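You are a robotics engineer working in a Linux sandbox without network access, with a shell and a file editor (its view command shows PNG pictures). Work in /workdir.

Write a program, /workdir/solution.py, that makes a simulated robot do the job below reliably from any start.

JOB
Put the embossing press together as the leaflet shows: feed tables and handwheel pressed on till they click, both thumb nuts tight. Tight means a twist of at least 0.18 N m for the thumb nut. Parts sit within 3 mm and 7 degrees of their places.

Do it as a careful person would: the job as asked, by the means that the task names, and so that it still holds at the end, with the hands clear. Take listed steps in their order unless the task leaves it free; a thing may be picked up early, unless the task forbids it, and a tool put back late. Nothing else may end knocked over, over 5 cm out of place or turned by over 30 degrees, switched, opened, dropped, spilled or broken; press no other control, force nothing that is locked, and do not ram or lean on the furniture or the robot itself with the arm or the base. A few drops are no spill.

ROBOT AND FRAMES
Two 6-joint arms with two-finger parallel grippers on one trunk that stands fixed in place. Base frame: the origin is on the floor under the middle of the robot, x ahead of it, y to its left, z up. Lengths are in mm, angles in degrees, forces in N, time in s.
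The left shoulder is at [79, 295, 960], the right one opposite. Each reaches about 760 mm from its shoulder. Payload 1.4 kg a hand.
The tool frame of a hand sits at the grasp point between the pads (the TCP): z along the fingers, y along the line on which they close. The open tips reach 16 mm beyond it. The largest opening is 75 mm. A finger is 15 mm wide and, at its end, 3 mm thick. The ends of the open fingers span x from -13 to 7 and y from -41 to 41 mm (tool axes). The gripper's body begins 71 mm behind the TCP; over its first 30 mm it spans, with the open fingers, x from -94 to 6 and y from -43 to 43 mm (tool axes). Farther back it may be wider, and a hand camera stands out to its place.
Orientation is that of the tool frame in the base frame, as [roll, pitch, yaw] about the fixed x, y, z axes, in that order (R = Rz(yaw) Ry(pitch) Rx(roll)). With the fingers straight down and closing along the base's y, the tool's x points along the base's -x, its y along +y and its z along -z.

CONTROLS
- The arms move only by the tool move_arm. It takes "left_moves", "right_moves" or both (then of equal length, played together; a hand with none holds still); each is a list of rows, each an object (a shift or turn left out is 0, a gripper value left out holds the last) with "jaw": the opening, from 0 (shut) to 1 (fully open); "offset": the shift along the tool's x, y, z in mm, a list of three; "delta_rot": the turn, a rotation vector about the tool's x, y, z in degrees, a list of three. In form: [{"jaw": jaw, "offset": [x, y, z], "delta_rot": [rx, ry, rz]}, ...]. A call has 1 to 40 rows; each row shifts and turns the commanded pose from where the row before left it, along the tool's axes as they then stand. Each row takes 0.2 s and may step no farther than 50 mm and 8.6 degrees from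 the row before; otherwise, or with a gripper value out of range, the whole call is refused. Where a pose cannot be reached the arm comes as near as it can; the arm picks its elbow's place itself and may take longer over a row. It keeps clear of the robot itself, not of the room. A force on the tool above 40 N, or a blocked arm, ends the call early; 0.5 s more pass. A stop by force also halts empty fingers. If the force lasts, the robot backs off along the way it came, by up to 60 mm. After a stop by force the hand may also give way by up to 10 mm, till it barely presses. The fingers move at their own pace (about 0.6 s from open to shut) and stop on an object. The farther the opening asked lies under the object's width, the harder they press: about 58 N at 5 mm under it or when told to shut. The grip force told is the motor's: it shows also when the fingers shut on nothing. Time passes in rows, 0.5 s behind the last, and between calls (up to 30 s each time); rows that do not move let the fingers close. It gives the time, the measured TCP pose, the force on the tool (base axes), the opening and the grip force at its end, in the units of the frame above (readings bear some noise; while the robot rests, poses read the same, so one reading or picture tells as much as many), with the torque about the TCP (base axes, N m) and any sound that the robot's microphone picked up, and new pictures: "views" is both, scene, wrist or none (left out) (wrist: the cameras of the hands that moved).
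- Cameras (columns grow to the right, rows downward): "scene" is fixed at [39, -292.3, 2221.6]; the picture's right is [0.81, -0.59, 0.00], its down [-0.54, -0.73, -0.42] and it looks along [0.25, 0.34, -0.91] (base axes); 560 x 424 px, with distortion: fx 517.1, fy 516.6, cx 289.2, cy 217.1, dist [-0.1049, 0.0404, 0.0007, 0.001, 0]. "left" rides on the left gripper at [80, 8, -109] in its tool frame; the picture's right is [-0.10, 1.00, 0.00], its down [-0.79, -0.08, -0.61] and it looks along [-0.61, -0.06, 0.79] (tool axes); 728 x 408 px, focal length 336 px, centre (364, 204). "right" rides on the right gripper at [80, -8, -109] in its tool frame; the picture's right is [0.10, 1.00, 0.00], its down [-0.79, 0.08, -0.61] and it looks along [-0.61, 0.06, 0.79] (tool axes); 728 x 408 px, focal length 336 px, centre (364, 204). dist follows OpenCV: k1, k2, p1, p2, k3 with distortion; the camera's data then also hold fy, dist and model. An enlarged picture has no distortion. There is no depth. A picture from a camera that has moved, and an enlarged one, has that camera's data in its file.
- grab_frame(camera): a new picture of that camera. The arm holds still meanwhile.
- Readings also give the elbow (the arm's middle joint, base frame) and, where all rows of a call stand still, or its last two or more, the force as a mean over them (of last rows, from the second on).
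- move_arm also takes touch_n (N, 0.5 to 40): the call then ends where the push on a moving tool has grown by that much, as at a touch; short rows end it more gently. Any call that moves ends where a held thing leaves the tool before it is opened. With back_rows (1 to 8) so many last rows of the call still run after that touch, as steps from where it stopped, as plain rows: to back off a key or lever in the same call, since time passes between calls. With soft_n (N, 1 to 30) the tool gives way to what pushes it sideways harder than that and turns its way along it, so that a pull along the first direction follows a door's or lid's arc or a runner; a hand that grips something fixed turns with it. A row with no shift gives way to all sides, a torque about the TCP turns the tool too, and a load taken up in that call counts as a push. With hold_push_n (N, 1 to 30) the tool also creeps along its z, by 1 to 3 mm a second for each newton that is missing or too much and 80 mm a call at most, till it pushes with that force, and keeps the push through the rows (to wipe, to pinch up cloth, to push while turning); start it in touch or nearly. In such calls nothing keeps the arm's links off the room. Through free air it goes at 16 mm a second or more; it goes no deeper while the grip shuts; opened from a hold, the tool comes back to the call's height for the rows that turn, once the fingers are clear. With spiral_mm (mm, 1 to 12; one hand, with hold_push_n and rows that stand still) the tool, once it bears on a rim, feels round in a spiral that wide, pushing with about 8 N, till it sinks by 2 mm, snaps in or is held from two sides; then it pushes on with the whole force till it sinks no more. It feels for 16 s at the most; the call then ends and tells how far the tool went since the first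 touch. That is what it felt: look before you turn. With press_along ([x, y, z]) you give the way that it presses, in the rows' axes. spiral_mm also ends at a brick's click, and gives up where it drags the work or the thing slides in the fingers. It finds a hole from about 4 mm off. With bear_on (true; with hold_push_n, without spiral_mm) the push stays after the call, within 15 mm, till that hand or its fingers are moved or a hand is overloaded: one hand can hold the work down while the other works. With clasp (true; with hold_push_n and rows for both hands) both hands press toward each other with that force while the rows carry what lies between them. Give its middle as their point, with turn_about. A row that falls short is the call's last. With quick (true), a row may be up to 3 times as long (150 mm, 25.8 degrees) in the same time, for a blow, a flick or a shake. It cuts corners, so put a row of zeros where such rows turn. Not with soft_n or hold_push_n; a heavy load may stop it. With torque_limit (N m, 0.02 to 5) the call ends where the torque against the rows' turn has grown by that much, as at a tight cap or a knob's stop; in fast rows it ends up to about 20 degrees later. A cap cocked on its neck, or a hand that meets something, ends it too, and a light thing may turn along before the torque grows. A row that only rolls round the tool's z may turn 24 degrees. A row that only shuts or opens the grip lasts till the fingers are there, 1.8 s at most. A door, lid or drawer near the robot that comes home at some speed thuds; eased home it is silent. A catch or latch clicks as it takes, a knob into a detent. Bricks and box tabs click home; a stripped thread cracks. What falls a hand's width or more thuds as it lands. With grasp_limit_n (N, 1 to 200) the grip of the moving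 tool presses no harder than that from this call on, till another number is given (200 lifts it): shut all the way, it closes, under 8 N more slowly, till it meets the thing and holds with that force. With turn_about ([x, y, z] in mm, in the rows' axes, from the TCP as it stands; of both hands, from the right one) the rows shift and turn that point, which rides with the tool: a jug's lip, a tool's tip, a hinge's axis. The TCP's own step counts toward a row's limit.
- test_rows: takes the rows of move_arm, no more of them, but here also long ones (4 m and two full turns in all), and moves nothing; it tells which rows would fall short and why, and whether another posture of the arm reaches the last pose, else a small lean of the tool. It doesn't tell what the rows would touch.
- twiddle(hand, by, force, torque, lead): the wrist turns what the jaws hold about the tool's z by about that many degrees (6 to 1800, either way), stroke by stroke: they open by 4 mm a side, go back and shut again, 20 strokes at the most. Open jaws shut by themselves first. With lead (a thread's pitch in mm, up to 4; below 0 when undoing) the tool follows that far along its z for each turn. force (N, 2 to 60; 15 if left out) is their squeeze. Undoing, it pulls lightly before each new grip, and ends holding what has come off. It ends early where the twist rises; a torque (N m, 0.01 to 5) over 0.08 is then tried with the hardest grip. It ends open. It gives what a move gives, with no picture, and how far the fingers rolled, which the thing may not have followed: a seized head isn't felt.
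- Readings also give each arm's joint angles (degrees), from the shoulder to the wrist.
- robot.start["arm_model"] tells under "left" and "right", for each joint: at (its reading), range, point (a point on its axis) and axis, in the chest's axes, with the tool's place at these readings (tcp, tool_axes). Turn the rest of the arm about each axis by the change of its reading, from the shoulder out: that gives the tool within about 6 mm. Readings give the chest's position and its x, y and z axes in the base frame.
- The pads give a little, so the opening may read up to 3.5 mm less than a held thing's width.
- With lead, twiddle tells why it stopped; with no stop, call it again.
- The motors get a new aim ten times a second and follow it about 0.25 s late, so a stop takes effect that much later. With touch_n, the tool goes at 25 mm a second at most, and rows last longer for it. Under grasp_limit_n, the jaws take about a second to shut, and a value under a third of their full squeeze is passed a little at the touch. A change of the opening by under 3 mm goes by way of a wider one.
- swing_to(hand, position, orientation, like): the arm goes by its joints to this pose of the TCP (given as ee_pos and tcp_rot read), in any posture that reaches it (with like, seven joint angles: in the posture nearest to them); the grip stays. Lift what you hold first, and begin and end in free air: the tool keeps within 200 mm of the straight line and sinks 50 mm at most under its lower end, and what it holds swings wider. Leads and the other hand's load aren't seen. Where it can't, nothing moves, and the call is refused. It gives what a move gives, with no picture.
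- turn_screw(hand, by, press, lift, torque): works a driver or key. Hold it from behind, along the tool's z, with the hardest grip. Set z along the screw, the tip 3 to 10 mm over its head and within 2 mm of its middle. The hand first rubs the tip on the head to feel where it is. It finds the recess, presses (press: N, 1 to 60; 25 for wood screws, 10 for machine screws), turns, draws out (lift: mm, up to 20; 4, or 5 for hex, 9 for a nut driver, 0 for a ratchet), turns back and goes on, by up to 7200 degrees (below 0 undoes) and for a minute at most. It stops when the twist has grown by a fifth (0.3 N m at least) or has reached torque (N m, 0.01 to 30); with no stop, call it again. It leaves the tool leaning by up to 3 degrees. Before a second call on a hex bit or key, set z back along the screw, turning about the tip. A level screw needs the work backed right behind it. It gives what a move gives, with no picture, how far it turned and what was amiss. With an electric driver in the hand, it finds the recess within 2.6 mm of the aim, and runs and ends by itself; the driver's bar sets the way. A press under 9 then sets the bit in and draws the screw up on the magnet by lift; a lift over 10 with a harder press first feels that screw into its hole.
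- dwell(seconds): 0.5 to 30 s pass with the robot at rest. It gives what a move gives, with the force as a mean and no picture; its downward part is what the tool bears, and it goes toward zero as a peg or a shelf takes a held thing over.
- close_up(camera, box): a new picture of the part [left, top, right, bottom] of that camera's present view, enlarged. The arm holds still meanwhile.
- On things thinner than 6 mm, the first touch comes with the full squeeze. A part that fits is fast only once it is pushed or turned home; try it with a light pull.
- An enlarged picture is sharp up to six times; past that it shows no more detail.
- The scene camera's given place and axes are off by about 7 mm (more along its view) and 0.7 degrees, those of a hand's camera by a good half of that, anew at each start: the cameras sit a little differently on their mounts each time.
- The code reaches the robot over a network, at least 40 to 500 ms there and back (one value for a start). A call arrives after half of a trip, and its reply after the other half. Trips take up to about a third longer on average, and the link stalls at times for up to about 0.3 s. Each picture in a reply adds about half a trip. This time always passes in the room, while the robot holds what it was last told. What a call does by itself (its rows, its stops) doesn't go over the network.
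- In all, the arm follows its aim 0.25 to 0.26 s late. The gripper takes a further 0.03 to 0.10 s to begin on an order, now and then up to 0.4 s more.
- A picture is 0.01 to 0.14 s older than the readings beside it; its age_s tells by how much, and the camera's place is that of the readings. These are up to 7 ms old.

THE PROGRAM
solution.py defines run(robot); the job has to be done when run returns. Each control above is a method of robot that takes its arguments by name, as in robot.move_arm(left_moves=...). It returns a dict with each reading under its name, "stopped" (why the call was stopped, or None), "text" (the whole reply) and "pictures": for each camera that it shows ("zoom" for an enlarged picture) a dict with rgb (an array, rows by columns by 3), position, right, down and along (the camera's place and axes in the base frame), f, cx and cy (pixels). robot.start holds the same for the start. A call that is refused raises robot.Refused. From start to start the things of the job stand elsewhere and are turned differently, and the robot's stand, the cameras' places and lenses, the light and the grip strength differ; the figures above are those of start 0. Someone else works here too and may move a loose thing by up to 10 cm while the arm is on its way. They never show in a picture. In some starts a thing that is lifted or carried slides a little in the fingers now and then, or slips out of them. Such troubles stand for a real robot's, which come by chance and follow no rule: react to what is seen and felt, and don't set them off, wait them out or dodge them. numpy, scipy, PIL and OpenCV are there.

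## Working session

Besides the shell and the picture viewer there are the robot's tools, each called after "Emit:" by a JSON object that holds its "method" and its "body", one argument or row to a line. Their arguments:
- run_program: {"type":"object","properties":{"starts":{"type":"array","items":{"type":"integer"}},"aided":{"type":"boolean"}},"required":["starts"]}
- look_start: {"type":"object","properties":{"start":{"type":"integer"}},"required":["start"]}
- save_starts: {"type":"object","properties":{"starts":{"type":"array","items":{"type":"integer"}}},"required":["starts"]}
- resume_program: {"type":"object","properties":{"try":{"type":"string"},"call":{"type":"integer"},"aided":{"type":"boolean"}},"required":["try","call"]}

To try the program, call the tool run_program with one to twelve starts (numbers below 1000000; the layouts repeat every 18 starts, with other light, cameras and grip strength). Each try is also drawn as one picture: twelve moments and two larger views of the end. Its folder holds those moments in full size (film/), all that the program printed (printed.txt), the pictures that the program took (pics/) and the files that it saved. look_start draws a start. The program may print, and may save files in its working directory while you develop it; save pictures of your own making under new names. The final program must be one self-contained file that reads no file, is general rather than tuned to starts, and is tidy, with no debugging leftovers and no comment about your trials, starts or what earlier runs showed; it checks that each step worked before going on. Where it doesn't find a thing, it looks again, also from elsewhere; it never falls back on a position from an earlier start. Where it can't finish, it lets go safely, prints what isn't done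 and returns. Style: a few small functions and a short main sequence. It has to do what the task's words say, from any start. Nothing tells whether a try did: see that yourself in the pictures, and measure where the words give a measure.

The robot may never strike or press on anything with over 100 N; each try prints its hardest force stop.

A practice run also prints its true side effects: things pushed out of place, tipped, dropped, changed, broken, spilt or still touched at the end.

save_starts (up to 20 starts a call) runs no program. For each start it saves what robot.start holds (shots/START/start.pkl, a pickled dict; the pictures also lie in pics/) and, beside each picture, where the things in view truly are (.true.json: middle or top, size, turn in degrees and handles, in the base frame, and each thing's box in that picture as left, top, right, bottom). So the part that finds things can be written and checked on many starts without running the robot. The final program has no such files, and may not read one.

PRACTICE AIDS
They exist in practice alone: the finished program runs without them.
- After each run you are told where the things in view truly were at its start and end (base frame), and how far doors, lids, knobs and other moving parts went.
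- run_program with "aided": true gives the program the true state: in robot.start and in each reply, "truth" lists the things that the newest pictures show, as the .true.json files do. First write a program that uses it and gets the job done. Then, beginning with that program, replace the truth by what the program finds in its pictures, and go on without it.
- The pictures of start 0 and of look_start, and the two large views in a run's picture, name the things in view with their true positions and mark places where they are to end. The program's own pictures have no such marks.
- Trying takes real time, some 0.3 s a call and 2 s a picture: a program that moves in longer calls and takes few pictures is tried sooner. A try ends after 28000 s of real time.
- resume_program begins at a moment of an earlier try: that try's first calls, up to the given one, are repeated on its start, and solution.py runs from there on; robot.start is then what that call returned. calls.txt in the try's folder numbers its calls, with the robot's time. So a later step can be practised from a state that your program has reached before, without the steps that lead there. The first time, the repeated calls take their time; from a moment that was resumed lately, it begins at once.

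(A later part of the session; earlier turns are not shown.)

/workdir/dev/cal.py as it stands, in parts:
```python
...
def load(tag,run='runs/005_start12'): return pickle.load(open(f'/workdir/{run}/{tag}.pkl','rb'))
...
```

```bash
cd /workdir && cat dev/x.sh dev/build.sh dev/dbg.py dev/x1.py dev/e2.py
```

```text
#!/bin/bash
cd /workdir; cat src/[0-8]*.py > dev/lib.py; cat dev/lib.py dev/dbg.py "$@" > solution.py; python3 -m py_compile solution.py
#!/bin/bash
# dev/lib.py = library only; solution.py = library + given experiment (or the real main)
cd /workdir; cat src/[0-8]*.py > dev/lib.py; cat dev/lib.py ${1:-src/90_main.py} > solution.py


import pickle, time
np.set_printoptions(precision=2, suppress=True, linewidth=170)
LOG = open("log.txt", "w")
def log(*a): print(*a, file=LOG, flush=True)
def six(g): return np.r_[g[:3], np.degrees(g[3:])]
COUNT = [0]
def draw(view, items, tag, keep=True):
    im = view.rgb[:, :, ::-1].copy()
    for i, (shape, T) in enumerate(items):
        for u in view.edges(shape, T, [x for j, x in enumerate(items) if j != i])[1]:
            cv2.circle(im, (int(round(u[0] * 8)), int(round(u[1] * 8))), 4, [(0, 0, 255), (0, 255, 0), (0, 255, 255)][i % 3], -1, cv2.LINE_AA, 3)
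    COUNT[0] += 1
    cv2.imwrite(f"o{COUNT[0]:03d}_{tag}.png", im[::-1, ::-1])
    if keep: pickle.dump(dict(rgb=view.rgb, f=view.f, cx=view.centre[0] + .5, cy=view.centre[1] + .5, eye=view.eye, tool=view.screens[0][1], items=[T for _, T in items]), open(f"o{COUNT[0]:03d}_{tag}.pkl", "wb"))
import os
START = int(os.getcwd().split('start')[-1]) if 'start' in os.getcwd() else 12
SEAT = dict(table=shift(0,37.1,27.5), steel=shift(0,0,30.2), block=shift(50,0,44.7), brass=shift(0,0,59.2), bridge=shift(0,0,77.2), nut=shift(50,13.5,95.2), wheel=shift(75,0,30.2))
BAND = np.array([.25,.85,.4,.45,.45,.42])
class W:
    board = Part('board', shift(345,0,766)); frame = Part('frame', shift(380,0,766)@turn('z',-90))
    P = dict(t1=Part('table', shift(262,38,781.2)@turn('z',121)), t2=Part('table', shift(222,217,780)@turn('y',-9)@turn('z',-177)),
        steel=Part('steel', shift(351,190,780)@turn('z',-90)), brass=Part('brass', shift(416,190,780)@turn('z',-90)),
        b1=Part('block', shift(398,-98,775.5)@turn('z',-174)), b2=Part('block', shift(224,-40,770)@turn('z',-100)),
        n1=Part('nut', shift(286,-198,776)), n2=Part('nut', shift(226,-174,772)@turn('y',-31)),
        bridge=Part('bridge', shift(420,-195,780)@turn('z',-90)), wheel=Part('wheel', shift(341,-245,790)@turn('z',-90)))
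    def seated(): return [(p.shape, W.frame.T@p.seat) for p in W.P.values() if p.seat is not None]
    def obst(but=None): return [(SHAPES['bench'], W.board.T), (W.board.shape, W.board.T), (W.frame.shape, W.frame.T)]+W.seated()+[(p.shape, p.T) for p in W.P.values() if p.seat is None and p is not but and p.grip is None]
def travel(h, T, opening=None, rest=0):
    a, b = joints(h.aim, h.shoulder), h.solve(T)
    assert h.margin(T) > 0, (h.solve(T), T[:3,3])
    n = int(np.abs(a-b).max()/3.5)+1
    st = h.follow([tool_pose(a+(b-a)*(k+1)/n, h.shoulder) for k in range(n)], opening=opening, rest=rest)
    if st: log('travel stopped', st)
def viewpose(h, target, d, yaw, pitch=0):
    R = turn('z',yaw)@turn('y',-pitch)@DOWN
    return pose(np.array(target)-apply(R@h.mount,[0,0,d]), R[:3,:3])
def find(view, shape, T, reach, rolls=(0,), screens=(), **kw):
    eye = view.eye[:3,3]; ax = unit(T[:3,3]-eye)
    return max((fit(view, shape, slide(view, shape, pose(T[:3,3])@spin(ax*np.radians(a))@pose(R=T[:3,:3]), reach, screens).T, screens=screens, **kw) for a in rolls), key=lambda f: f.score)
def calib(h, yaws):
    S = []; F = W.frame.T
    for y in yaws:
        travel(h, viewpose(h, F[:3,3]+[0,0,40], 290, y))
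        v = h.look(apply(F, SHAPES['frame'].corners), 45)
        f = find(v, SHAPES['frame'], F, 100, (-5,0,5))
        S.append((h.q, inv(h.pose)@f.T))
        res = lambda x: np.r_[x/[1,1,1,3,3,3]*.5, np.concatenate([six(gap(tool_pose(q+x, h.shoulder)@r, F))/[2,2,2,.5,.5,.5] for q, r in S])]
        h.bias = least_squares(res, h.bias).x
        log('calib', h.side, y, round(f.score,2), six(gap(f.T, F)), 'bias', h.bias)
def park(h):
    if h.aim[2,3] < 920: h.follow([moved(h.aim, UP*(920-h.aim[2,3]))])
    s = np.sign(h.shoulder[1]); travel(h, shift(230,440*s,980)@turn('z',30*s)@DOWN, 75)
def land(h, T, tries=1, up=7, side=3, tol=.5, way=UP, **kw):
    tang = unit(np.cross(UP, T[:3,3]-h.shoulder))
    for k in range(tries):
        top = moved(T, way*up+tang*side)
        if np.linalg.norm(top[:3,3]-h.pose[:3,3]) > 14: st = h.glide(between(h.pose, top, 15, 5)+between(top, T, 2.5, 2), 16, 6, **kw)
        else: st = h.glide(between(h.pose, top, 5, 5)+between(top, T, 2.5, 2), 6, 6, **kw)
        e = gap(T, h.pose); dq = h.solve(T)-h.q
        log('   land', six(e), dq, h.force, st or '')
        if np.abs(e[:3]).max() > 9: break
        h.trim += .5*dq
        if np.abs(e[:3]-way*(e[:3]@way)).max() < tol and abs(e[:3]@way) < 2 and np.degrees(np.abs(e[3:]).max()) < .8: break
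def choose(hands, p, seat, way=UP):
    K = KINDS[p.kind]; F = W.frame.T; out = []; obs = W.obst(p)
    for h in hands:
        for g in grasps(p.kind):
            if p.kind == 'wheel' and g.T[0,0] < 0: continue
            if p.kind == 'nut' and g.cost > 0: continue
            a = [(strain(h, [p.T@S@g.T, moved(p.T@S@g.T, UP*70)])+angle((p.T@S@g.T)[:3,1], UP)*0+abs((p.T@S@g.T)[2,1])*3, i) for i, S in enumerate(K.stances)]
            b = [(strain(h, [moved(F@seat@S@g.T, way*d) for d in (K.release, K.entry+25)]+[moved(F@seat@S@g.T, UP*85)])+abs((F@seat@S@g.T)[2,1])*3, i) for i, S in enumerate(K.stances)]
            if min(a)[0]+min(b)[0] < np.inf: out.append((g.cost+min(a)[0]+min(b)[0], h, g, sorted(a)[:3], sorted(b)[:3]))
    best = (np.inf,)
    for c, h, g, a, b in sorted(out, key=lambda x: x[0]):
        if c > best[0]: break
        B = min((cb+crowding([moved(F@seat@K.stances[i]@g.T, way*d) for d in (K.release, K.release+12)], g.width+6, obs), i) for cb, i in b)
        if B[0] == np.inf: continue
        A = min((ca+crowding([p.T@K.stances[i]@g.T], min(75, g.width+14), obs), i) for ca, i in a)
        if g.cost+A[0]+B[0] < best[0]: best = (g.cost+A[0]+B[0], h, g, K.stances[A[1]], seat@K.stances[B[1]])
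    c, h, g, S, seat = best
    log('plan', p.kind, h.side, round(c,2), g.width, g.T[:3,3], 'z', (F@seat@g.T)[:3,2], 'x', (F@seat@g.T)[:3,0], h.solve(p.T@S@g.T), h.solve(F@seat@g.T))
    p.T = p.T@S
    return h, g, seat
def pick(h, p, g):
    sh = p.shape; G = g.T; opening = min(75, g.width+14)
    top = moved(p.T@G, UP*(900-(p.T@G)[2,3]))
    if h.aim[2,3] < 900: h.follow([moved(h.aim, UP*(905-h.aim[2,3]))])
    travel(h, top, opening=75)
    land(h, moved(p.T@G, UP*42))
    v = h.look(apply(p.T, sh.corners), 35)
    f = find(v, sh, p.T, 60, doubt=(10,10,3,3,3,10) if p.kind not in('steel','brass','wheel','nut') else (10,10,3,.1,3,10) if p.kind != 'nut' else (10,10,3,3,3,.1), axes=p.T[:3,:3] if abs(p.T[2,2]) > .99 else p.T[:3,:3]); draw(v, [(sh, f.T)], 'pick_'+p.kind)
    log('pick', p.kind, round(f.score,2), six(gap(f.T, p.T))); p.T = f.T
    land(h, p.T@G, 2, up=10, side=1, tol=2, opening=opening)
    before = h.pose
    h.follow([], opening=0, rest=3); log('shut', h.width, h.reply[h.side+'_grasp_force'], h.force, six(gap(h.pose, before)))
    p.grip = inv(G); p.grip[[0,2],3] = (inv(h.pose)@p.T)[[0,2],3]; h.held = p; h.load = dict(steel=2.5, brass=2.3, bridge=1.2).get(p.kind, 0)
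    st = h.follow(between(h.aim, moved(h.aim, UP*20), 6, 5)+[moved(h.aim, UP*(910-h.aim[2,3]))], step=25); log('lifted', h.width, h.force, st)
def measure(h, p, seat, tag, first=False):
    sh = p.shape; P = h.pose@p.grip; F = W.frame.T
    v = h.look(np.vstack([apply(P, sh.corners), apply(F, box(-60,60,-50,50,12,70))]), 5)
    oth = W.seated()
    spinning = {'nut': 2, 'steel': 0, 'brass': 0, 'wheel': 0}.get(p.kind)
    g = max((fit(v, sh, moved(P, h.pose[:3,:3]@[a,0,b]), (3,1,3,1.5,6,1.5), h.pose[:3,:3], screens=oth+[(W.frame.shape, F)], ranges=(8,4,2,1.2), expected=P) for a, b in [(0,0),(2.5,2),(-2.5,-2),(2,-2.5),(-2,2.5)]), key=lambda f: f.score)
    if spinning is not None:
        r = gap(inv(P)@g.T, np.eye(4))[3+spinning]; g.T = g.T@turn('xyz'[spinning], -np.degrees(r))
    f = find(v, SHAPES['frame'], F, 40 if first else 20, screens=oth+[(sh, g.T)], doubt=(5,5,5,2,2,3))
    log('measure', tag, round(g.score,2), six(gap(inv(h.pose)@g.T, p.grip)), round(f.score,2), six(gap(f.T, F)))
    p.grip = inv(h.pose)@g.T; W.frame.T = f.T
    draw(v, [(SHAPES['frame'], f.T), (sh, g.T)]+W.seated(), tag)
    e = six(gap(inv(f.T)@g.T, seat)); log('   off seat', e)
    return e
def off(h, p, seat): return six(gap(inv(W.frame.T)@h.pose@p.grip, seat))
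def says(h): return [l for l in h.reply['text'].split('\n') if not l.startswith(('left_','right_','t:','chest','left joints','right joints','stops so far'))]
def bring(h, p, seat, tag, way=UP):
    K = KINDS[p.kind]; goal = lambda z: moved(W.frame.T@seat@inv(p.grip), way*z)
    top = goal(K.entry+15); travel(h, moved(top, UP*max(0, 905-top[2,3])))
    land(h, goal(K.entry+12), way=UP); measure(h, p, seat, tag+'a', True)
    return goal
def letgo(h, p, seat, g):
    h.follow([], opening=g.width+7, rest=3); log('open', h.force, says(h))
    h.held = None; h.load = 0; p.grip = None; p.seat = seat
    h.follow(between(h.aim, moved(h.aim, UP*24), 8, 5)+[moved(h.aim, UP*max(40, 905-h.aim[2,3]))], step=20); log('up', h.force, says(h))
    v = h.look(apply(W.frame.T, SHAPES['frame'].corners), 5); oth = [(q.shape, W.frame.T@q.seat) for q in W.P.values() if q.seat is not None and q is not p]
    f = find(v, SHAPES['frame'], W.frame.T, 25, screens=W.seated(), doubt=(5,5,5,2,2,3)); W.frame.T = f.T
    k = fit(v, p.shape, f.T@seat, (2,2,3,2,2,2), screens=oth+[(W.frame.shape, f.T)]); log('check', round(f.score,2), round(k.score,2), six(gap(inv(f.T)@k.T, seat)))
    draw(v, [(SHAPES['frame'], f.T), (p.shape, k.T)]+oth, 'check')
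CALLS = []
def setup(robot):
    H = [Hand(robot, s) for s in ('left','right')]
    for h in H:
        def note(reply, h=h, old=h.note): h.reply = reply; return old(reply)
        h.note = note
        def follow(*a, h=h, old=h.follow, **k):
            st = old(*a, **k)
            if says(h): log('      >>', says(h))
            CALLS.append((h.side, h.aim, h.read, h.force, h.reply[h.side+'_torque'], h.reply.get(h.side+'_mean force'), st, h.reply['t'], time.time())); pickle.dump(CALLS, open('calls.pkl','wb')); return st
        h.follow = follow
    return H
def steps(h, p, seat, way, dists, **kw):
    for d in dists:
        st = h.follow([moved(h.aim, -way*d)], step=max(2, d/5), **kw)
        log('  push', d, off(h, p, seat), h.force, says(h))
def spiral(h, p, seat, way, force=15, mm=3):
    r = h.robot.move_arm(**{h.side+'_moves': [{}]*2}, hold_push_n=force, spiral_mm=mm, press_along=(-way@h.aim[:3,:3]).tolist()); h.note(r); h.aim = h.read
    log('  spiral', r['t'], off(h, p, seat), h.force, says(h))
def resync(h):
    h.note(h.robot.swing_to(hand=h.side, position=h.read[:3,3].tolist(), orientation=Rotation.from_matrix(h.read[:3,:3]).as_euler('xyz', degrees=True).tolist()))
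def dipped(h, p, seat, z, tilt, back, arm):
    """tool pose: the part's end nearest to the camera is low"""
    S = moved(W.frame.T@seat, UP*z); x = unit((S@inv(p.grip))[:3,0]*[1,1,0]); x = max((s*S[:3,i] for s in (1,-1) for i in (0,1)), key=lambda a: a@x)
    c = S[:3,3]+x*arm
    return pose(c-x*back)@spin(np.cross(UP, x)*np.radians(tilt))@pose(-c)@S@inv(p.grip)
def roller(H, name):
    p = W.P[name]; h, g, seat = choose(H, p, SEAT[name]); pick(h, p, g); bring(h, p, seat, name); K = KINDS[p.kind]
    D = lambda z, back, t=6: dipped(h, p, seat, z, t, back, 43)
    land(h, D(K.entry+2, 3), 2, tol=1); measure(h, p, seat, name+'b')
    h.glide([D(K.entry-8, 3), D(K.entry-9, -2.5)], 2); log('dip', off(h, p, seat), h.force); measure(h, p, seat, name+'c')
    h.glide([D(K.entry-20, -2, 4), D(K.release+1, 0, 0)], 4); log('down', off(h, p, seat), h.force); measure(h, p, seat, name+'d')
    letgo(h, p, seat, g)
def peck(h, p, seat, goal, depth, way=UP, dither=(0, .8, -.8, 1.6, -1.6, 0)):
    K = KINDS[p.kind]
    for d in dither:
        x = unit(h.pose[:3,0]-way*(h.pose[:3,0]@way))
        land(h, moved(goal(K.entry+2.5), x*d), 3, way=way, tol=.5); measure(h, p, seat, 'hover')
        h.glide([moved(goal(K.entry-depth), x*d)], 2, push=-way*1.5); e = off(h, p, seat); log('PECK', d, e, h.force)
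        if e[:3]@W.frame.T[:3,:3].T@way < K.entry-min(depth, 5)+2: return True
def simple(H, name, seat):
    p = W.P[name]; h, g, seat = choose(H, p, seat); pick(h, p, g); goal = bring(h, p, seat, name); K = KINDS[p.kind]
    peck(h, p, seat, goal, 7); h.glide([goal(K.release)], 4); log('down', off(h, p, seat), h.force)
    measure(h, p, seat, name+'c'); letgo(h, p, seat, g); return h
def press(h, p, seat, way, forces):
    T = h.pose
    for f in forces:
        h.glide([moved(T, -way*.01), moved(T, -way*.02), T], push=-way*f, rest=1); log('press', f, off(h, p, seat), h.force, h.reply[h.side+'_torque'])
        if 'click' in h.reply['text']: break
    h.glide([h.pose]*3)
def run(robot):
    L, R = H = setup(robot); k = START//18; park(L); park(R)
    if k in (0, 1, 8):
        calib(L, (0,-90))
        for name, seat in (('t1', turn('z',180)@SEAT['table']), ('t2', SEAT['table'])):
            p = W.P[name]; h, g, seat = choose([L], p, seat); pick(h, p, g); goal = bring(h, p, seat, name)
            for rep in range(3):
                if k == 1:
                    arm = 49-g.width/2; D = lambda z, back, t: dipped(h, p, seat, z, t, back, arm); t = np.degrees(3/arm)
                    land(h, D(7, 2.5, t), 3); measure(h, p, seat, 'hover')
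                    h.glide([D(1.5, 2.5, t), D(1.5, -2.5, t), D(.5, -2.5, 0)], 2, 2); h.glide([goal(-1)], 2, push=-UP*2); log('DIP', off(h, p, seat), h.force)
                else: peck(h, p, seat, goal, 5)
                measure(h, p, seat, name+'in')
            press(h, p, seat, UP, (5,10,15,20,25,30,35))
            measure(h, p, seat, name+'d'); letgo(h, p, seat, g)
    if k in (2, 9):
        calib(R, (0,90)); F = W.frame.T
        G = shift(50,0,66)@turn('z',90)@DOWN
        G = min((G, G@turn('z',180)), key=lambda G: -R.margin(F@G)); log(R.solve(F@G))
        travel(R, F@shift(z=70)@G, 36); land(R, F@G, side=1); R.follow([], opening=0, rest=3); log('shut', R.width, R.force)
        f0 = inv(R.pose)@F
        def see(tag):
            v = R.look(apply(R.pose@f0, SHAPES['frame'].corners), 15); f = find(v, SHAPES['frame'], R.pose@f0, 40); draw(v, [(SHAPES['frame'], f.T)], tag); log(tag, round(f.score,2), 'frame', six(gap(f.T, F)), 'in hand', six(gap(inv(R.pose)@f.T, f0)))
        def carry(T, w, step=6):
            tool = T@inv(f0); R.glide([R.pose, R.pose, tool], step, 3, push=UP*w, twist=np.cross(T[:3,3]-tool[:3,3], UP*w), rest=1); log('carry', w, six(gap(R.pose@f0, T)), R.force, R.reply['right_torque'])
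        w = 12 if k == 2 else 16
        for ww in (4,8,12,14,16,18): carry(moved(F, UP*3), ww)
        see('lifted')
        carry(moved(F, [30,0,2]), w); carry(moved(F, [30,0,2]), w); see('moved')
        carry(moved(F, [30,0,2])@turn('z',-45), w); carry(moved(F, [10,50,2])@turn('z',-45), w); see('turned')
        R.glide([R.pose]*4); R.follow([], opening=40, rest=3); R.glide([moved(R.pose, UP*70)], 15); see('end')
    if k == 3:
        calib(R, (0,90)); park(R); calib(L, (0,-90))
        roller([L], 'steel'); park(L); simple([R], 'b1', SEAT['block']); park(R); roller([L], 'brass')
    if k in (4, 6):
        calib(R, (0,90)); simple([R], 'bridge', SEAT['bridge'])
        p = W.P['n1']; h, g, seat = choose([R], p, SEAT['nut']); pick(h, p, g); goal = bring(h, p, seat, 'n1')
        peck(h, p, seat, goal, 5); e = measure(h, p, seat, 'n1c'); z = e[2]
        def at(yaw, z): return pose(apply(W.frame.T, SEAT['nut'][:3,3]+[0,0,z]))@turn('z', yaw)@g.T
        yaws = [y for y in range(-180, 180, 5)]; rolls = [h.solve(at(y, z))[5] for y in yaws]
        y0 = min(yaws, key=lambda y: abs(h.solve(at(y, z))[5]+90)); log('y0', y0, h.solve(at(y0, z)), h.solve(at(y0-180, z)))
        now = np.degrees(np.arctan2(*(-h.pose[:3,0])[1::-1])); now = y0-(y0-now+20) % 360+20
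        arc = lambda a, b, z: [at(y, z) for y in np.linspace(a, b, int(abs(a-b)/7)+2)]
        for i in range(14):
            h.glide(arc(now, y0-180, z-.5), 20, 8, push=-UP*2, rest=1); log('TURN', i, h.reply['t'], off(h, p, seat), h.force, h.reply['right_torque'], h.width)
            h.follow([], opening=48, rest=2); h.glide(arc(y0-180, y0, z), 20, 8); now = y0
            v = h.look(apply(W.frame.T@seat, box(-35,35,-35,35,-40,15))); f = find(v, SHAPES['frame'], W.frame.T, 30, screens=W.seated()+[(p.shape, W.frame.T@seat)], doubt=(3,3,3,1,1,1)); n = fit(v, p.shape, moved(f.T@seat, UP*z), (.5,.5,3,2,2,.1))
            z = gap(inv(f.T)@n.T, seat)[2]
            log(' frame', round(f.score,2), six(gap(f.T, W.frame.T)), 'nut', round(n.score,2), six(gap(inv(f.T)@n.T, seat)), 'hand', six(gap(h.pose, at(y0, z)))); W.frame.T = f.T; draw(v, [(SHAPES['frame'], f.T), (p.shape, n.T)]+W.seated(), 'tw')
            h.follow([], opening=0, rest=3, grasp_limit_n=(8, 8, 8, 8, 8, 8, 8, 8, 8, 8, 12, 16, 22, 30)[i] if k == 4 else 200)
        letgo(h, p, seat, g)
    if k in (5, 7):
        calib(R, (0,90)); park(R); calib(L, (0,-90)); roller([L], 'steel'); park(L)
        b = W.P['b1']; h, g, _ = choose([R], b, SEAT['block']); pick(h, b, g); travel(h, moved(h.pose, [-60,80,0])); h.glide([moved(h.pose, -UP*(h.pose@b.grip)[2,3]+UP*777)], 15); h.follow([], opening=40, rest=2); b.T = h.pose@b.grip; b.grip = h.held = None
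        way = W.frame.T[:3,0]; p = W.P['wheel']; h, g, seat = choose([R], p, SEAT['wheel'], way); pick(h, p, g); goal = bring(h, p, seat, 'wheel', way)
        peck(h, p, seat, goal, 7, way); measure(h, p, seat, 'wheelc'); h.glide([goal(0)], 2); press(h, p, seat, way, (3,6,9,12,15,18,22)); measure(h, p, seat, 'wheeld')
        letgo(h, p, seat, g)
```

```bash
cd /workdir && cat shots/12/pics/000_scene.true.json | head -c 3500; echo; ls runs; ls runs/012_start102 runs/012_start138; cat dev/cal.py; cat dev/m.py
```

```text
{"time_s": 0.0, "things": [{"name": "press frame", "centre": [380.0, 0.0, 814.0], "size": [124.0, 132.0, 97.0], "yaw": -90.0, "tilt": 0, "foot_top_z": [766.0, 863.0], "box": [343, 187, 410, 247]}, {"name": "steel roller", "centre": [351.0, 182.0, 780.0], "size": [28.0, 28.0, 140.0], "yaw": 180.0, "tilt": 90, "foot_top_z": [766.0, 794.0], "box": [282, 235, 339, 252]}, {"name": "brass roller", "centre": [416.0, 190.0, 780.0], "size": [28.0, 28.0, 124.0], "yaw": 180.0, "tilt": 90, "foot_top_z": [766.0, 794.0], "box": [275, 221, 294, 235]}, {"name": "bearing block", "centre": [224.0, -40.0, 770.0], "size": [21.0, 20.0, 19.0], "yaw": -100.0, "tilt": 13, "foot_top_z": [759.0, 782.0]}, {"name": "bearing block", "centre": [398.0, -98.0, 775.0], "size": [21.0, 20.0, 19.0], "yaw": -174.0, "tilt": 0, "foot_top_z": [766.0, 785.0], "box": [403, 205, 413, 215]}, {"name": "bridge bar", "centre": [420.0, -195.0, 778.0], "size": [128.0, 44.0, 20.0], "yaw": -90.0, "tilt": 0, "foot_top_z": [768.0, 788.0], "box": [411, 185, 461, 206]}, {"name": "feed table", "centre": [222.0, 217.0, 780.0], "size": [58.0, 40.0, 31.0], "yaw": -177.0, "tilt": 9, "foot_top_z": [760.0, 800.0]}, {"name": "thumb nut", "centre": [286.0, -198.0, 774.0], "size": [28.0, 27.0, 16.0], "yaw": 142.0, "tilt":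 0, "foot_top_z": [766.0, 782.0], "box": [457, 225, 470, 236]}, {"name": "feed table", "centre": [262.0, 38.0, 781.0], "size": [58.0, 40.0, 31.0], "yaw": 121.0, "tilt": 0, "foot_top_z": [766.0, 797.0], "box": [367, 241, 397, 270]}, {"name": "thumb nut", "centre": [226.0, -174.0, 770.0], "size": [28.0, 27.0, 16.0], "yaw": 59.0, "tilt": 31, "foot_top_z": [754.0, 787.0], "box": [462, 244, 473, 250]}, {"name": "handwheel", "centre": [341.0, -245.0, 790.0], "size": [48.0, 48.0, 18.0], "yaw": 180.0, "tilt": 90, "foot_top_z": [765.0, 815.0], "box": [461, 199, 477, 218]}, {"name": "grey kit board", "centre": [345.0, 0.0, 765.0], "size": [570.0, 220.0, 11.0], "yaw": -90.0, "tilt": 0, "foot_top_z": [760.0, 771.0], "box": [259, 187, 503, 287]}, {"name": "rest block", "centre": [420.0, -195.0, 773.0], "size": [64.0, 36.0, 14.0], "yaw": -90.0, "tilt": 0, "foot_top_z": [766.0, 780.0], "box": [427, 200, 450, 207]}, {"name": "cutting plate", "centre": [545.0, 181.0, 761.0], "size": [76.0, 152.0, 3.0], "yaw": -85.0, "tilt": 0, "foot_top_z": [760.0, 763.0], "box": [266, 180, 294, 221]}, {"name": "tag die", "centre": [512.0, -149.0, 764.0], "size": [33.0, 49.0, 1.0], "yaw": -98.0, "tilt": 0, "foot_top_z": [764.0, 765.0], "box": [397, 178, 413, 189]}, {"name": "tree die", "centre": [517.0, -203.0, 764.0], "size": [48.0, 47.0, 1.0], "yaw": -84.0, "tilt": 0, "foot_top_z": [764.0, 765.0], "box": [416, 175, 426, 186]}]}
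002_start1
003_start5
004_start5
005_start12
006_start12
007_start12
008_start1
008_start12
009_start30
010_start12
011_start12
012_start102
012_start12
012_start120
012_start138
012_start30
012_start48
012_start66
012_start84
runs/012_start102:
calls.pkl
calls.txt
film
film.png
log.txt
o001_pick_steel.pkl
o001_pick_steel.png
o002_steela.pkl
o002_steela.png
o003_steelb.pkl
o003_steelb.png
o004_steelstuck.pkl
o004_steelstuck.png
o005_steelc.pkl
o005_steelc.png
o006_check.pkl
o006_check.png
o007_pick_wheel.pkl
o007_pick_wheel.png
o008_wheela.pkl
o008_wheela.png
o009_wheelb.pkl
o009_wheelb.png
o010_wheelc.pkl
o010_wheelc.png
o011_wheelc.pkl
o011_wheelc.png
o012_wheelc.pkl
o012_wheelc.png
o013_wheelc.pkl
o013_wheelc.png
o014_check.pkl
o014_check.png
pics
printed.txt
solution.py

runs/012_start138:
calls.pkl
calls.txt
film
film.png
log.txt
o001_pick_steel.pkl
o001_pick_steel.png
o002_steela.pkl
o002_steela.png
o003_steelb.pkl
o003_steelb.png
o004_steelstuck.pkl
o004_steelstuck.png
o005_steelc.pkl
o005_steelc.png
o006_check.pkl
o006_check.png
o007_pick_wheel.pkl
o007_pick_wheel.png
o008_wheela.pkl
o008_wheela.png
o009_wheelb.pkl
o009_wheelb.png
o010_wheelc.pkl
o010_wheelc.png
o011_wheelc.pkl
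o011_wheelc.png
o012_wheelc.pkl
o012_wheelc.png
o013_wheelc.pkl
o013_wheelc.png
o014_check.pkl
o014_check.png
pics
printed.txt
solution.py
import sys,pickle; sys.path.insert(0,'/workdir/dev')
from vis import *
np.set_printoptions(precision=2,suppress=True,linewidth=160)
def calibrate(build,par,free,views,poses,sigmas=(4,3,2,1.5,1.2,1,1),others=None,pp=1e-4,priors=None):
    for sg in sigmas:
        sh=Shape(*build(par))
        def verts(p):
            b=build(p); return np.vstack(list(b[0])+[m[0] for m in b[1]])
        dV=[(verts({**par,n:par[n]+1e-3})-sh.V)/1e-3 for n in free]
        m=len(free); N=m+6*len(views); H=np.eye(N)*pp; g=np.zeros(N); H[:m,:m]+=np.eye(m)*.05; sc=[]
        for i,v in enumerate(views):
            T=poses[i]; k=v.visible(sh,T,others[i] if others else ()); Pc,u,n=v.project(sh,T,k); at,st=v.steps(u,n,int(2.5*sg)+1)
            r,w=pick(at,st,np.zeros(len(k)),sg); Jp=jac(v.f,Pc,n,T[:3,3]); J=np.zeros((len(k),N)); J[:,m+6*i:m+6*i+6]=Jp
            for a,d in enumerate(dV): J[:,a]=(Jp[:,:3]*((d[sh.I[k]]*(1-sh.t[k])+d[sh.J[k]]*sh.t[k])@T[:3,:3].T)).sum(1)
            H+=J.T@(J*w[:,None]); g+=J.T@(w*r); sc.append(w.mean())
        for i,(T0,a,b) in (priors or {}).items():
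            Wt=np.diag([1/a**2]*3+[1/b**2]*3)*10; j=slice(m+6*i,m+6*i+6); T=poses[i]
            H[j,j]+=Wt; g[j]+=Wt@np.r_[T0[:3,3]-T[:3,3],cv2.Rodrigues(T0[:3,:3]@T[:3,:3].T)[0].ravel()]
        d=np.linalg.solve(H,g)
        for a,n in enumerate(free): par[n]+=d[a]
        for i in range(len(views)): poses[i]=nudge(poses[i],d[m+6*i:m+6*i+6])
    print({n:round(float(par[n]),2) for n in par},np.array(sc))
    return Shape(*build(par))
def load(tag,run='runs/005_start12'): return pickle.load(open(f'/workdir/{run}/{tag}.pkl','rb'))
def coarse(v,sh,T,reach=90,rolls=(-6,-3,0,3,6),others=()):
    c=[]
    for a in rolls:
        T1,s=slide(v,sh,pose(R=rodr(T[:3,3]/np.linalg.norm(T[:3,3])*np.radians(a)))@T,reach,others)
        c.append(fit(v,sh,T1,others,sigmas=(6,4,2.5,1.5)))
    return max(c,key=lambda x:x[1])
def sheet(ims,name,cols=2):
    ims=[i[::-1,::-1] for i in ims]
    while len(ims)%cols: ims.append(ims[0]*0)
    cv2.imwrite(name,np.vstack([np.hstack(ims[i:i+cols]) for i in range(0,len(ims),cols)]))
def frame(p):
    g=type('G',(),p)
    S=[box(g.x0,g.x1,-g.y1,g.y1,g.h,g.slot)]
    for s in(1,-1):
        S+=[slab(g.x0,g.x1,[(s*g.y0,g.slot),(s*g.y1,g.slot),(s*g.y1,g.top),(s*(g.y0+g.ch),g.top),(s*g.y0,g.top-g.ch)]),
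            slab(g.x0,g.x1,[(s*g.y1,g.h),(s*g.y2,g.h),(s*g.y1,g.z2)]),
            box(s*g.px,s*(g.px+g.rw),g.pc-g.py-g.rw,g.pc+g.py+g.rw,g.h,g.rh),
            box(-g.px,g.px,g.pc+s*g.py,g.pc+s*(g.py+g.rw),g.h,g.rh)]
    S.append(np.vstack([rod(g.sr,g.top,g.st-2,g.sx,g.sy,16),ring(g.sr-1.5,g.st,g.sx,g.sy,16)]))
    return [box(-g.bx,g.bx,-g.by,g.by,0,g.h)]+paired(S),[]
if __name__=='__main__':
    par=dict(bx=62,by=66,h=12,x0=44,x1=56,y0=5.5,y1=21,y2=29,z2=36,slot=22,top=78,ch=2,px=29.5,py=20.5,pc=37,rw=3,rh=16,sr=3,st=97,sx=50,sy=14)
    tags=[f'frame{i}' for i in range(6)]+[f'frameR{i}' for i in range(3)]
    views=[View(load(t)['z']) for t in tags]; sh=Shape(*frame(par))
    W=pose([380,0,766])@rot('z',-90)
    poses=[coarse(v,sh,inv(v.T)@W)[0] for v in views]
    for rep in range(3): sh=calibrate(frame,par,[n for n in par if n not in('by',)],views,poses,sigmas=(4,4,3,3,2,2,1.5,1.2,1,1))
    for v,T in zip(views,poses):
        C=W@inv(T); print(C[:3,3]-v.T[:3,3],np.degrees(cv2.Rodrigues(C[:3,:3]@v.T[:3,:3].T)[0].ravel()))
    pickle.dump((par,poses),open('dev/frame.pkl','wb'))
    sheet([draw(v,[(sh,T)]) for v,T in list(zip(views,poses))[1:5]],'dev/a.png')
#!/usr/bin/env python3
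"""montage: m.py out cols scale [rot] files..."""
import sys,cv2,numpy as np,os
out,cols,sc=sys.argv[1],int(sys.argv[2]),float(sys.argv[3]); fs=sys.argv[4:]
rot=fs[0]=='rot'
if rot: fs=fs[1:]
ims=[]
for f in fs:
    crop=None
    if '@' in f: f,c=f.split('@'); crop=[int(x) for x in c.split(',')]
    im=cv2.imread(f)
    if crop: im=im[crop[1]:crop[3],crop[0]:crop[2]]
    if rot: im=im[::-1,::-1].copy()
    im=cv2.resize(im,None,fx=sc,fy=sc,interpolation=cv2.INTER_CUBIC if sc>1 else cv2.INTER_AREA)
    cv2.putText(im,os.path.basename(f)[:-4],(3,14),0,0.5,(0,0,255),1); ims.append(im)
H=max(i.shape[0] for i in ims);W=max(i.shape[1] for i in ims)
M=np.zeros((H*((len(ims)+cols-1)//cols),W*cols,3),np.uint8)
for k,i in enumerate(ims): M[k//cols*H:k//cols*H+i.shape[0],k%cols*W:k%cols*W+i.shape[1]]=i
cv2.imwrite(out,M)
```

```bash
cd /workdir && python3 dev/m.py dev/a.png 2 1.0 runs/012_start102/o007_pick_wheel.png runs/012_start102/o008_wheela.png runs/012_start102/o010_wheelc.png runs/012_start102/o014_check.png; cat runs/012_start102/log.txt | cut -c1-220 | tail -50
```

```text
   land [ 0.82  0.2   0.9  -0.17 -0.21  0.01] [-0.5 -0.4 -2.3] 
   land [ 0.22  0.4   0.6  -0.07 -0.12  0.08] [ 0.7 -0.8 -1.2] 
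measure steelb 0.68 [-0.08 -0.01  0.12  0.   -0.07  0.03] 0.65 [ 0.48 -0.14  0.22 -0.07 -0.08  0.03]
   off seat [ 0.35 -0.26 57.07 -0.2   0.07 -0.14]
  push 6 [ 0.27 -0.06 53.15 -0.1   0.07 -0.12] [ 0.8 -0.7 -0.8] []
  push 6 [ 0.92  0.48 50.63  0.1  -0.13 -0.07] [ 1.5 -1.6  1.7] []
  push 14 [ 0.89  0.42 43.71  0.3  -0.33  0.08] [-0.2 -0.2  2.9] []
  push 14 [ 1.72  0.55 34.25  0.5  -0.83  0.24] [-0.4  1.1  3.8] []
measure steelstuck 0.27 [-0.18 -0.22  0.84  0.06 -0.57  0.32] 0.6 [ 0.05  0.28 -1.37  0.1   0.11  0.03]
   off seat [ 2.22  0.17 34.84  0.61 -1.5  -0.12]
  spiral 58.8 [ 4.36  0.35 28.69  0.52 -2.1  -0.02] [-1.1 -0.6  0. ] ['the left tool went since the first touch: [0.0, -1.9, -7.1]', 'stopped in row 2 (left hand): it sank and bears again, or is held from two sides; the 
  push 8.68946351072579 [ 4.26  0.44 27.98  0.52 -2.1  -0.02] [-0.1  0.3  3.6] []
measure steelc 0.33 [-0.31 -0.15  1.65  0.07 -2.05  0.39] 0.59 [ 0.24 -0.12  0.35 -0.08  0.    0.  ]
   off seat [ 4.85  0.06 26.07  0.53 -4.07 -0.42]
open [ 0.  -0.5  1.3] []
up [-0.8  1.7 -1.5] []
check 0.6 0.33 [ 0.27  1.42 -0.14  0.06 -0.04 -1.59]
plan wheel right 3.19 47.3 [ 3.08 -0.    8.46] z [ 0.    0.34 -0.94] x [ 0.   -0.94 -0.34] [  6.89  16.95 128.63  32.89 -18.54 -82.1 ] [ 32.41  31.2  105.35  33.25 -15.19 -55.47]
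   land [-1.34  2.13  1.28  0.47 -0.06 -0.55] [0.  1.3 1.5] 
pick wheel 0.32 [-4.83  0.61 -0.61 -0.62  1.25  5.19]
   land [-0.14  1.49  1.35  0.19 -0.18 -0.22] [-0.7  0.1  2.3] 
shut 46.8 52.1 [-1.8 -0.1  1.4] [ 0.01 -0.6  -1.09 -0.01  0.09  0.03]
lifted 46.8 [-0.6 -0.5 -2.8] None
   land [ 0.37  0.21 -8.61 -0.25  0.04 -0.56] [-4.  -0.1  8.1] 
measure wheela 0.41 [-1.12 -0.27  2.7   0.05  4.26  0.15] 0.61 [-1.47  5.28 -2.07 -0.22  1.09 -0.66]
   off seat [30.62  1.84  8.08  1.19 -3.78  1.02]
   land [-7.48  2.18 -7.26 -0.38  1.76  0.14] [-4.4 -3.7 10. ] 
   land [-7.78  0.28 -6.56 -0.68  1.58  0.36] [-5.7 -4.5 12.4] 
   land [-7.58 -1.42 -6.36 -0.79  1.58  0.06] [-3.5 -3.4 12.8] 
measure wheelb 0.49 [-0.39 -0.12  0.55  0.21  0.79  0.46] 0.53 [-2.8   2.01 -0.03 -0.02  0.22  0.48]
   off seat [14.86  9.89  6.34  1.79  0.06 -1.07]
  push 3 [11.75 10.46  6.42  1.87  0.17 -1.1 ] [-2.5 -4.6 13.6] []
  push 3 [ 7.74 10.9   6.3   2.04  0.27 -0.98] [-2.8 -5.3 13. ] []
measure wheelc 0.48 [-0.08  0.04  0.22  0.1   0.4   0.22] 0.53 [ 0.33  0.19  0.11 -0.01 -0.09 -0.41]
   off seat [ 7.68 11.19  5.99  1.95 -0.12 -0.81]
  push 3 [ 6.95  3.98 -6.87  0.1  -1.02 -0.41] [-1.7 -3.1  7.5] []
  push 3 [ 6.31  3.9  -6.86  0.27 -1.42 -0.6 ] [-1.7 -4.2  6.5] []
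measure wheelc 0.46 [-0.26  0.04  0.07  0.01  0.01  0.02] 0.69 [-0.47  1.87 -0.    0.42  0.33  0.71]
   off seat [ 7.79  3.18 -6.22  0.59 -1.83 -1.35]
  push 3 [ 6.83  2.97 -6.1   0.39 -2.13 -1.48] [-1.5 -3.9  7.5] []
  push 3 [ 4.46  2.76 -6.14  0.37 -2.32 -1.58] [-1.9 -3.8  6.8] []
measure wheelc 0.49 [ 0.19 -0.03 -0.19  0.09  0.22  0.21] 0.69 [-0.04  0.33  0.32  0.22  0.05 -0.05]
   off seat [ 4.95  2.88 -6.05  0.43 -2.76 -1.76]
  push 3 [ 1.38  1.82 -5.9   0.51 -2.86 -1.6 ] [-2.9 -3.1  7.3] []
  push 3 [ 1.01  1.92 -5.87  0.31 -3.16 -1.73] [-3.8 -5.2  8.6] []
measure wheelc 0.49 [-0.04  0.05  0.21 -0.03  0.43 -0.04] 0.7 [-0.34  0.23  0.36  0.05 -0.06  0.02]
   off seat [ 1.11  2.21 -6.32  0.24 -3.64 -1.7 ]
open [-0.2 -1.4  1.2] []
up [-0.3 -0.7 -2.8] []
check 0.65 0.24 [ 0.38 -0.49  0.04 -0.01  0.37  0.27]
```

View /workdir/dev/a.png

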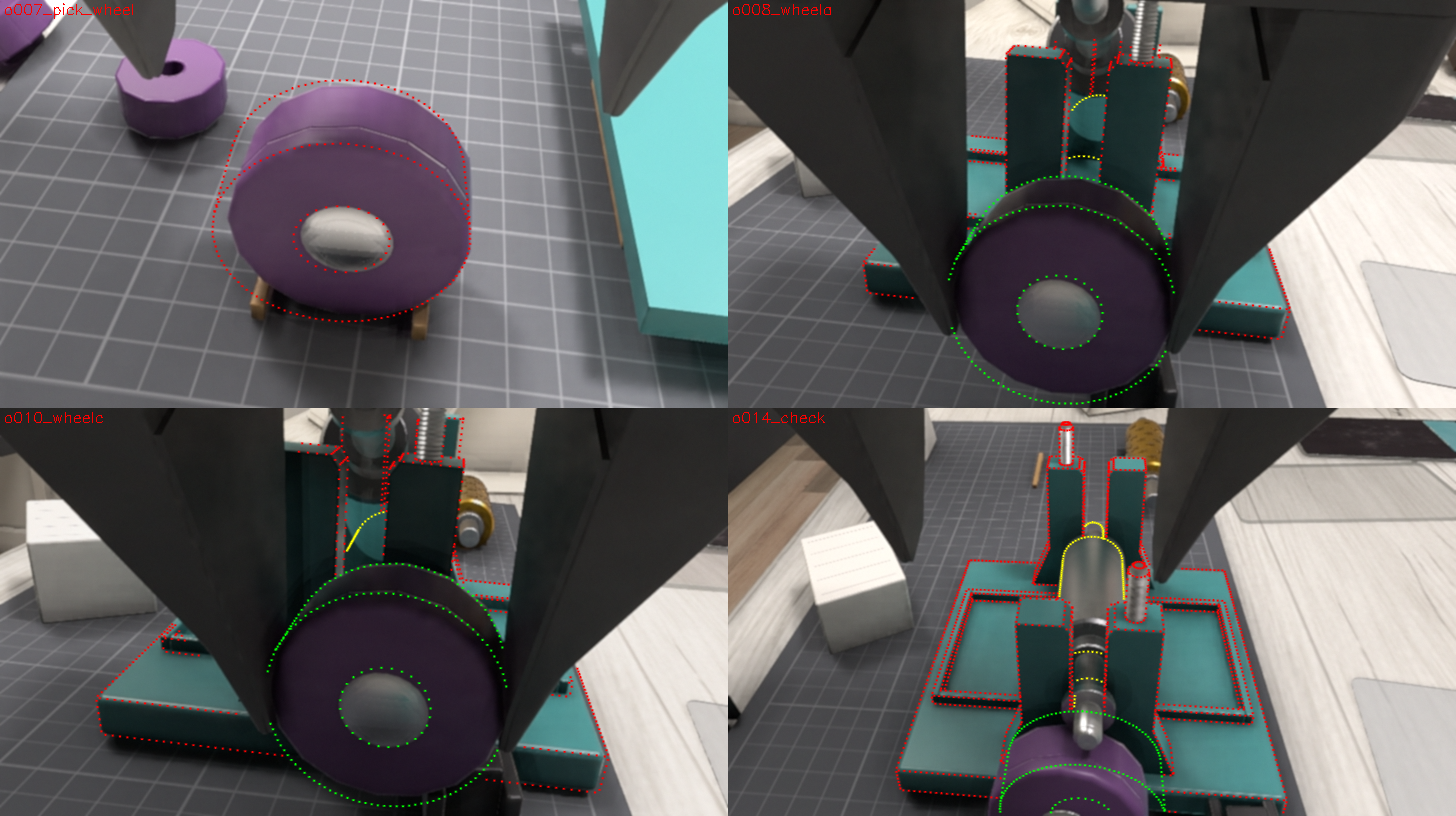

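```bash
cd /workdir && ls runs/005_start12 runs/006_start12 | grep -i wheel; python3 - <<'E'
import pickle,cv2,numpy as np
ims=[]
for f in ['runs/012_start102/o007_pick_wheel.pkl','runs/012_start138/o007_pick_wheel.pkl']:
    d=pickle.load(open(f,'rb')); im=d['rgb'][::-1,::-1,::-1][60:350,180:520]; ims.append(cv2.resize(im,None,fx=2.2,fy=2.2,interpolation=cv2.INTER_CUBIC))
cv2.imwrite('dev/a.png',np.hstack(ims))
E
```

```text
wheel0.pkl
wheel1.pkl
wheel2.pkl
```

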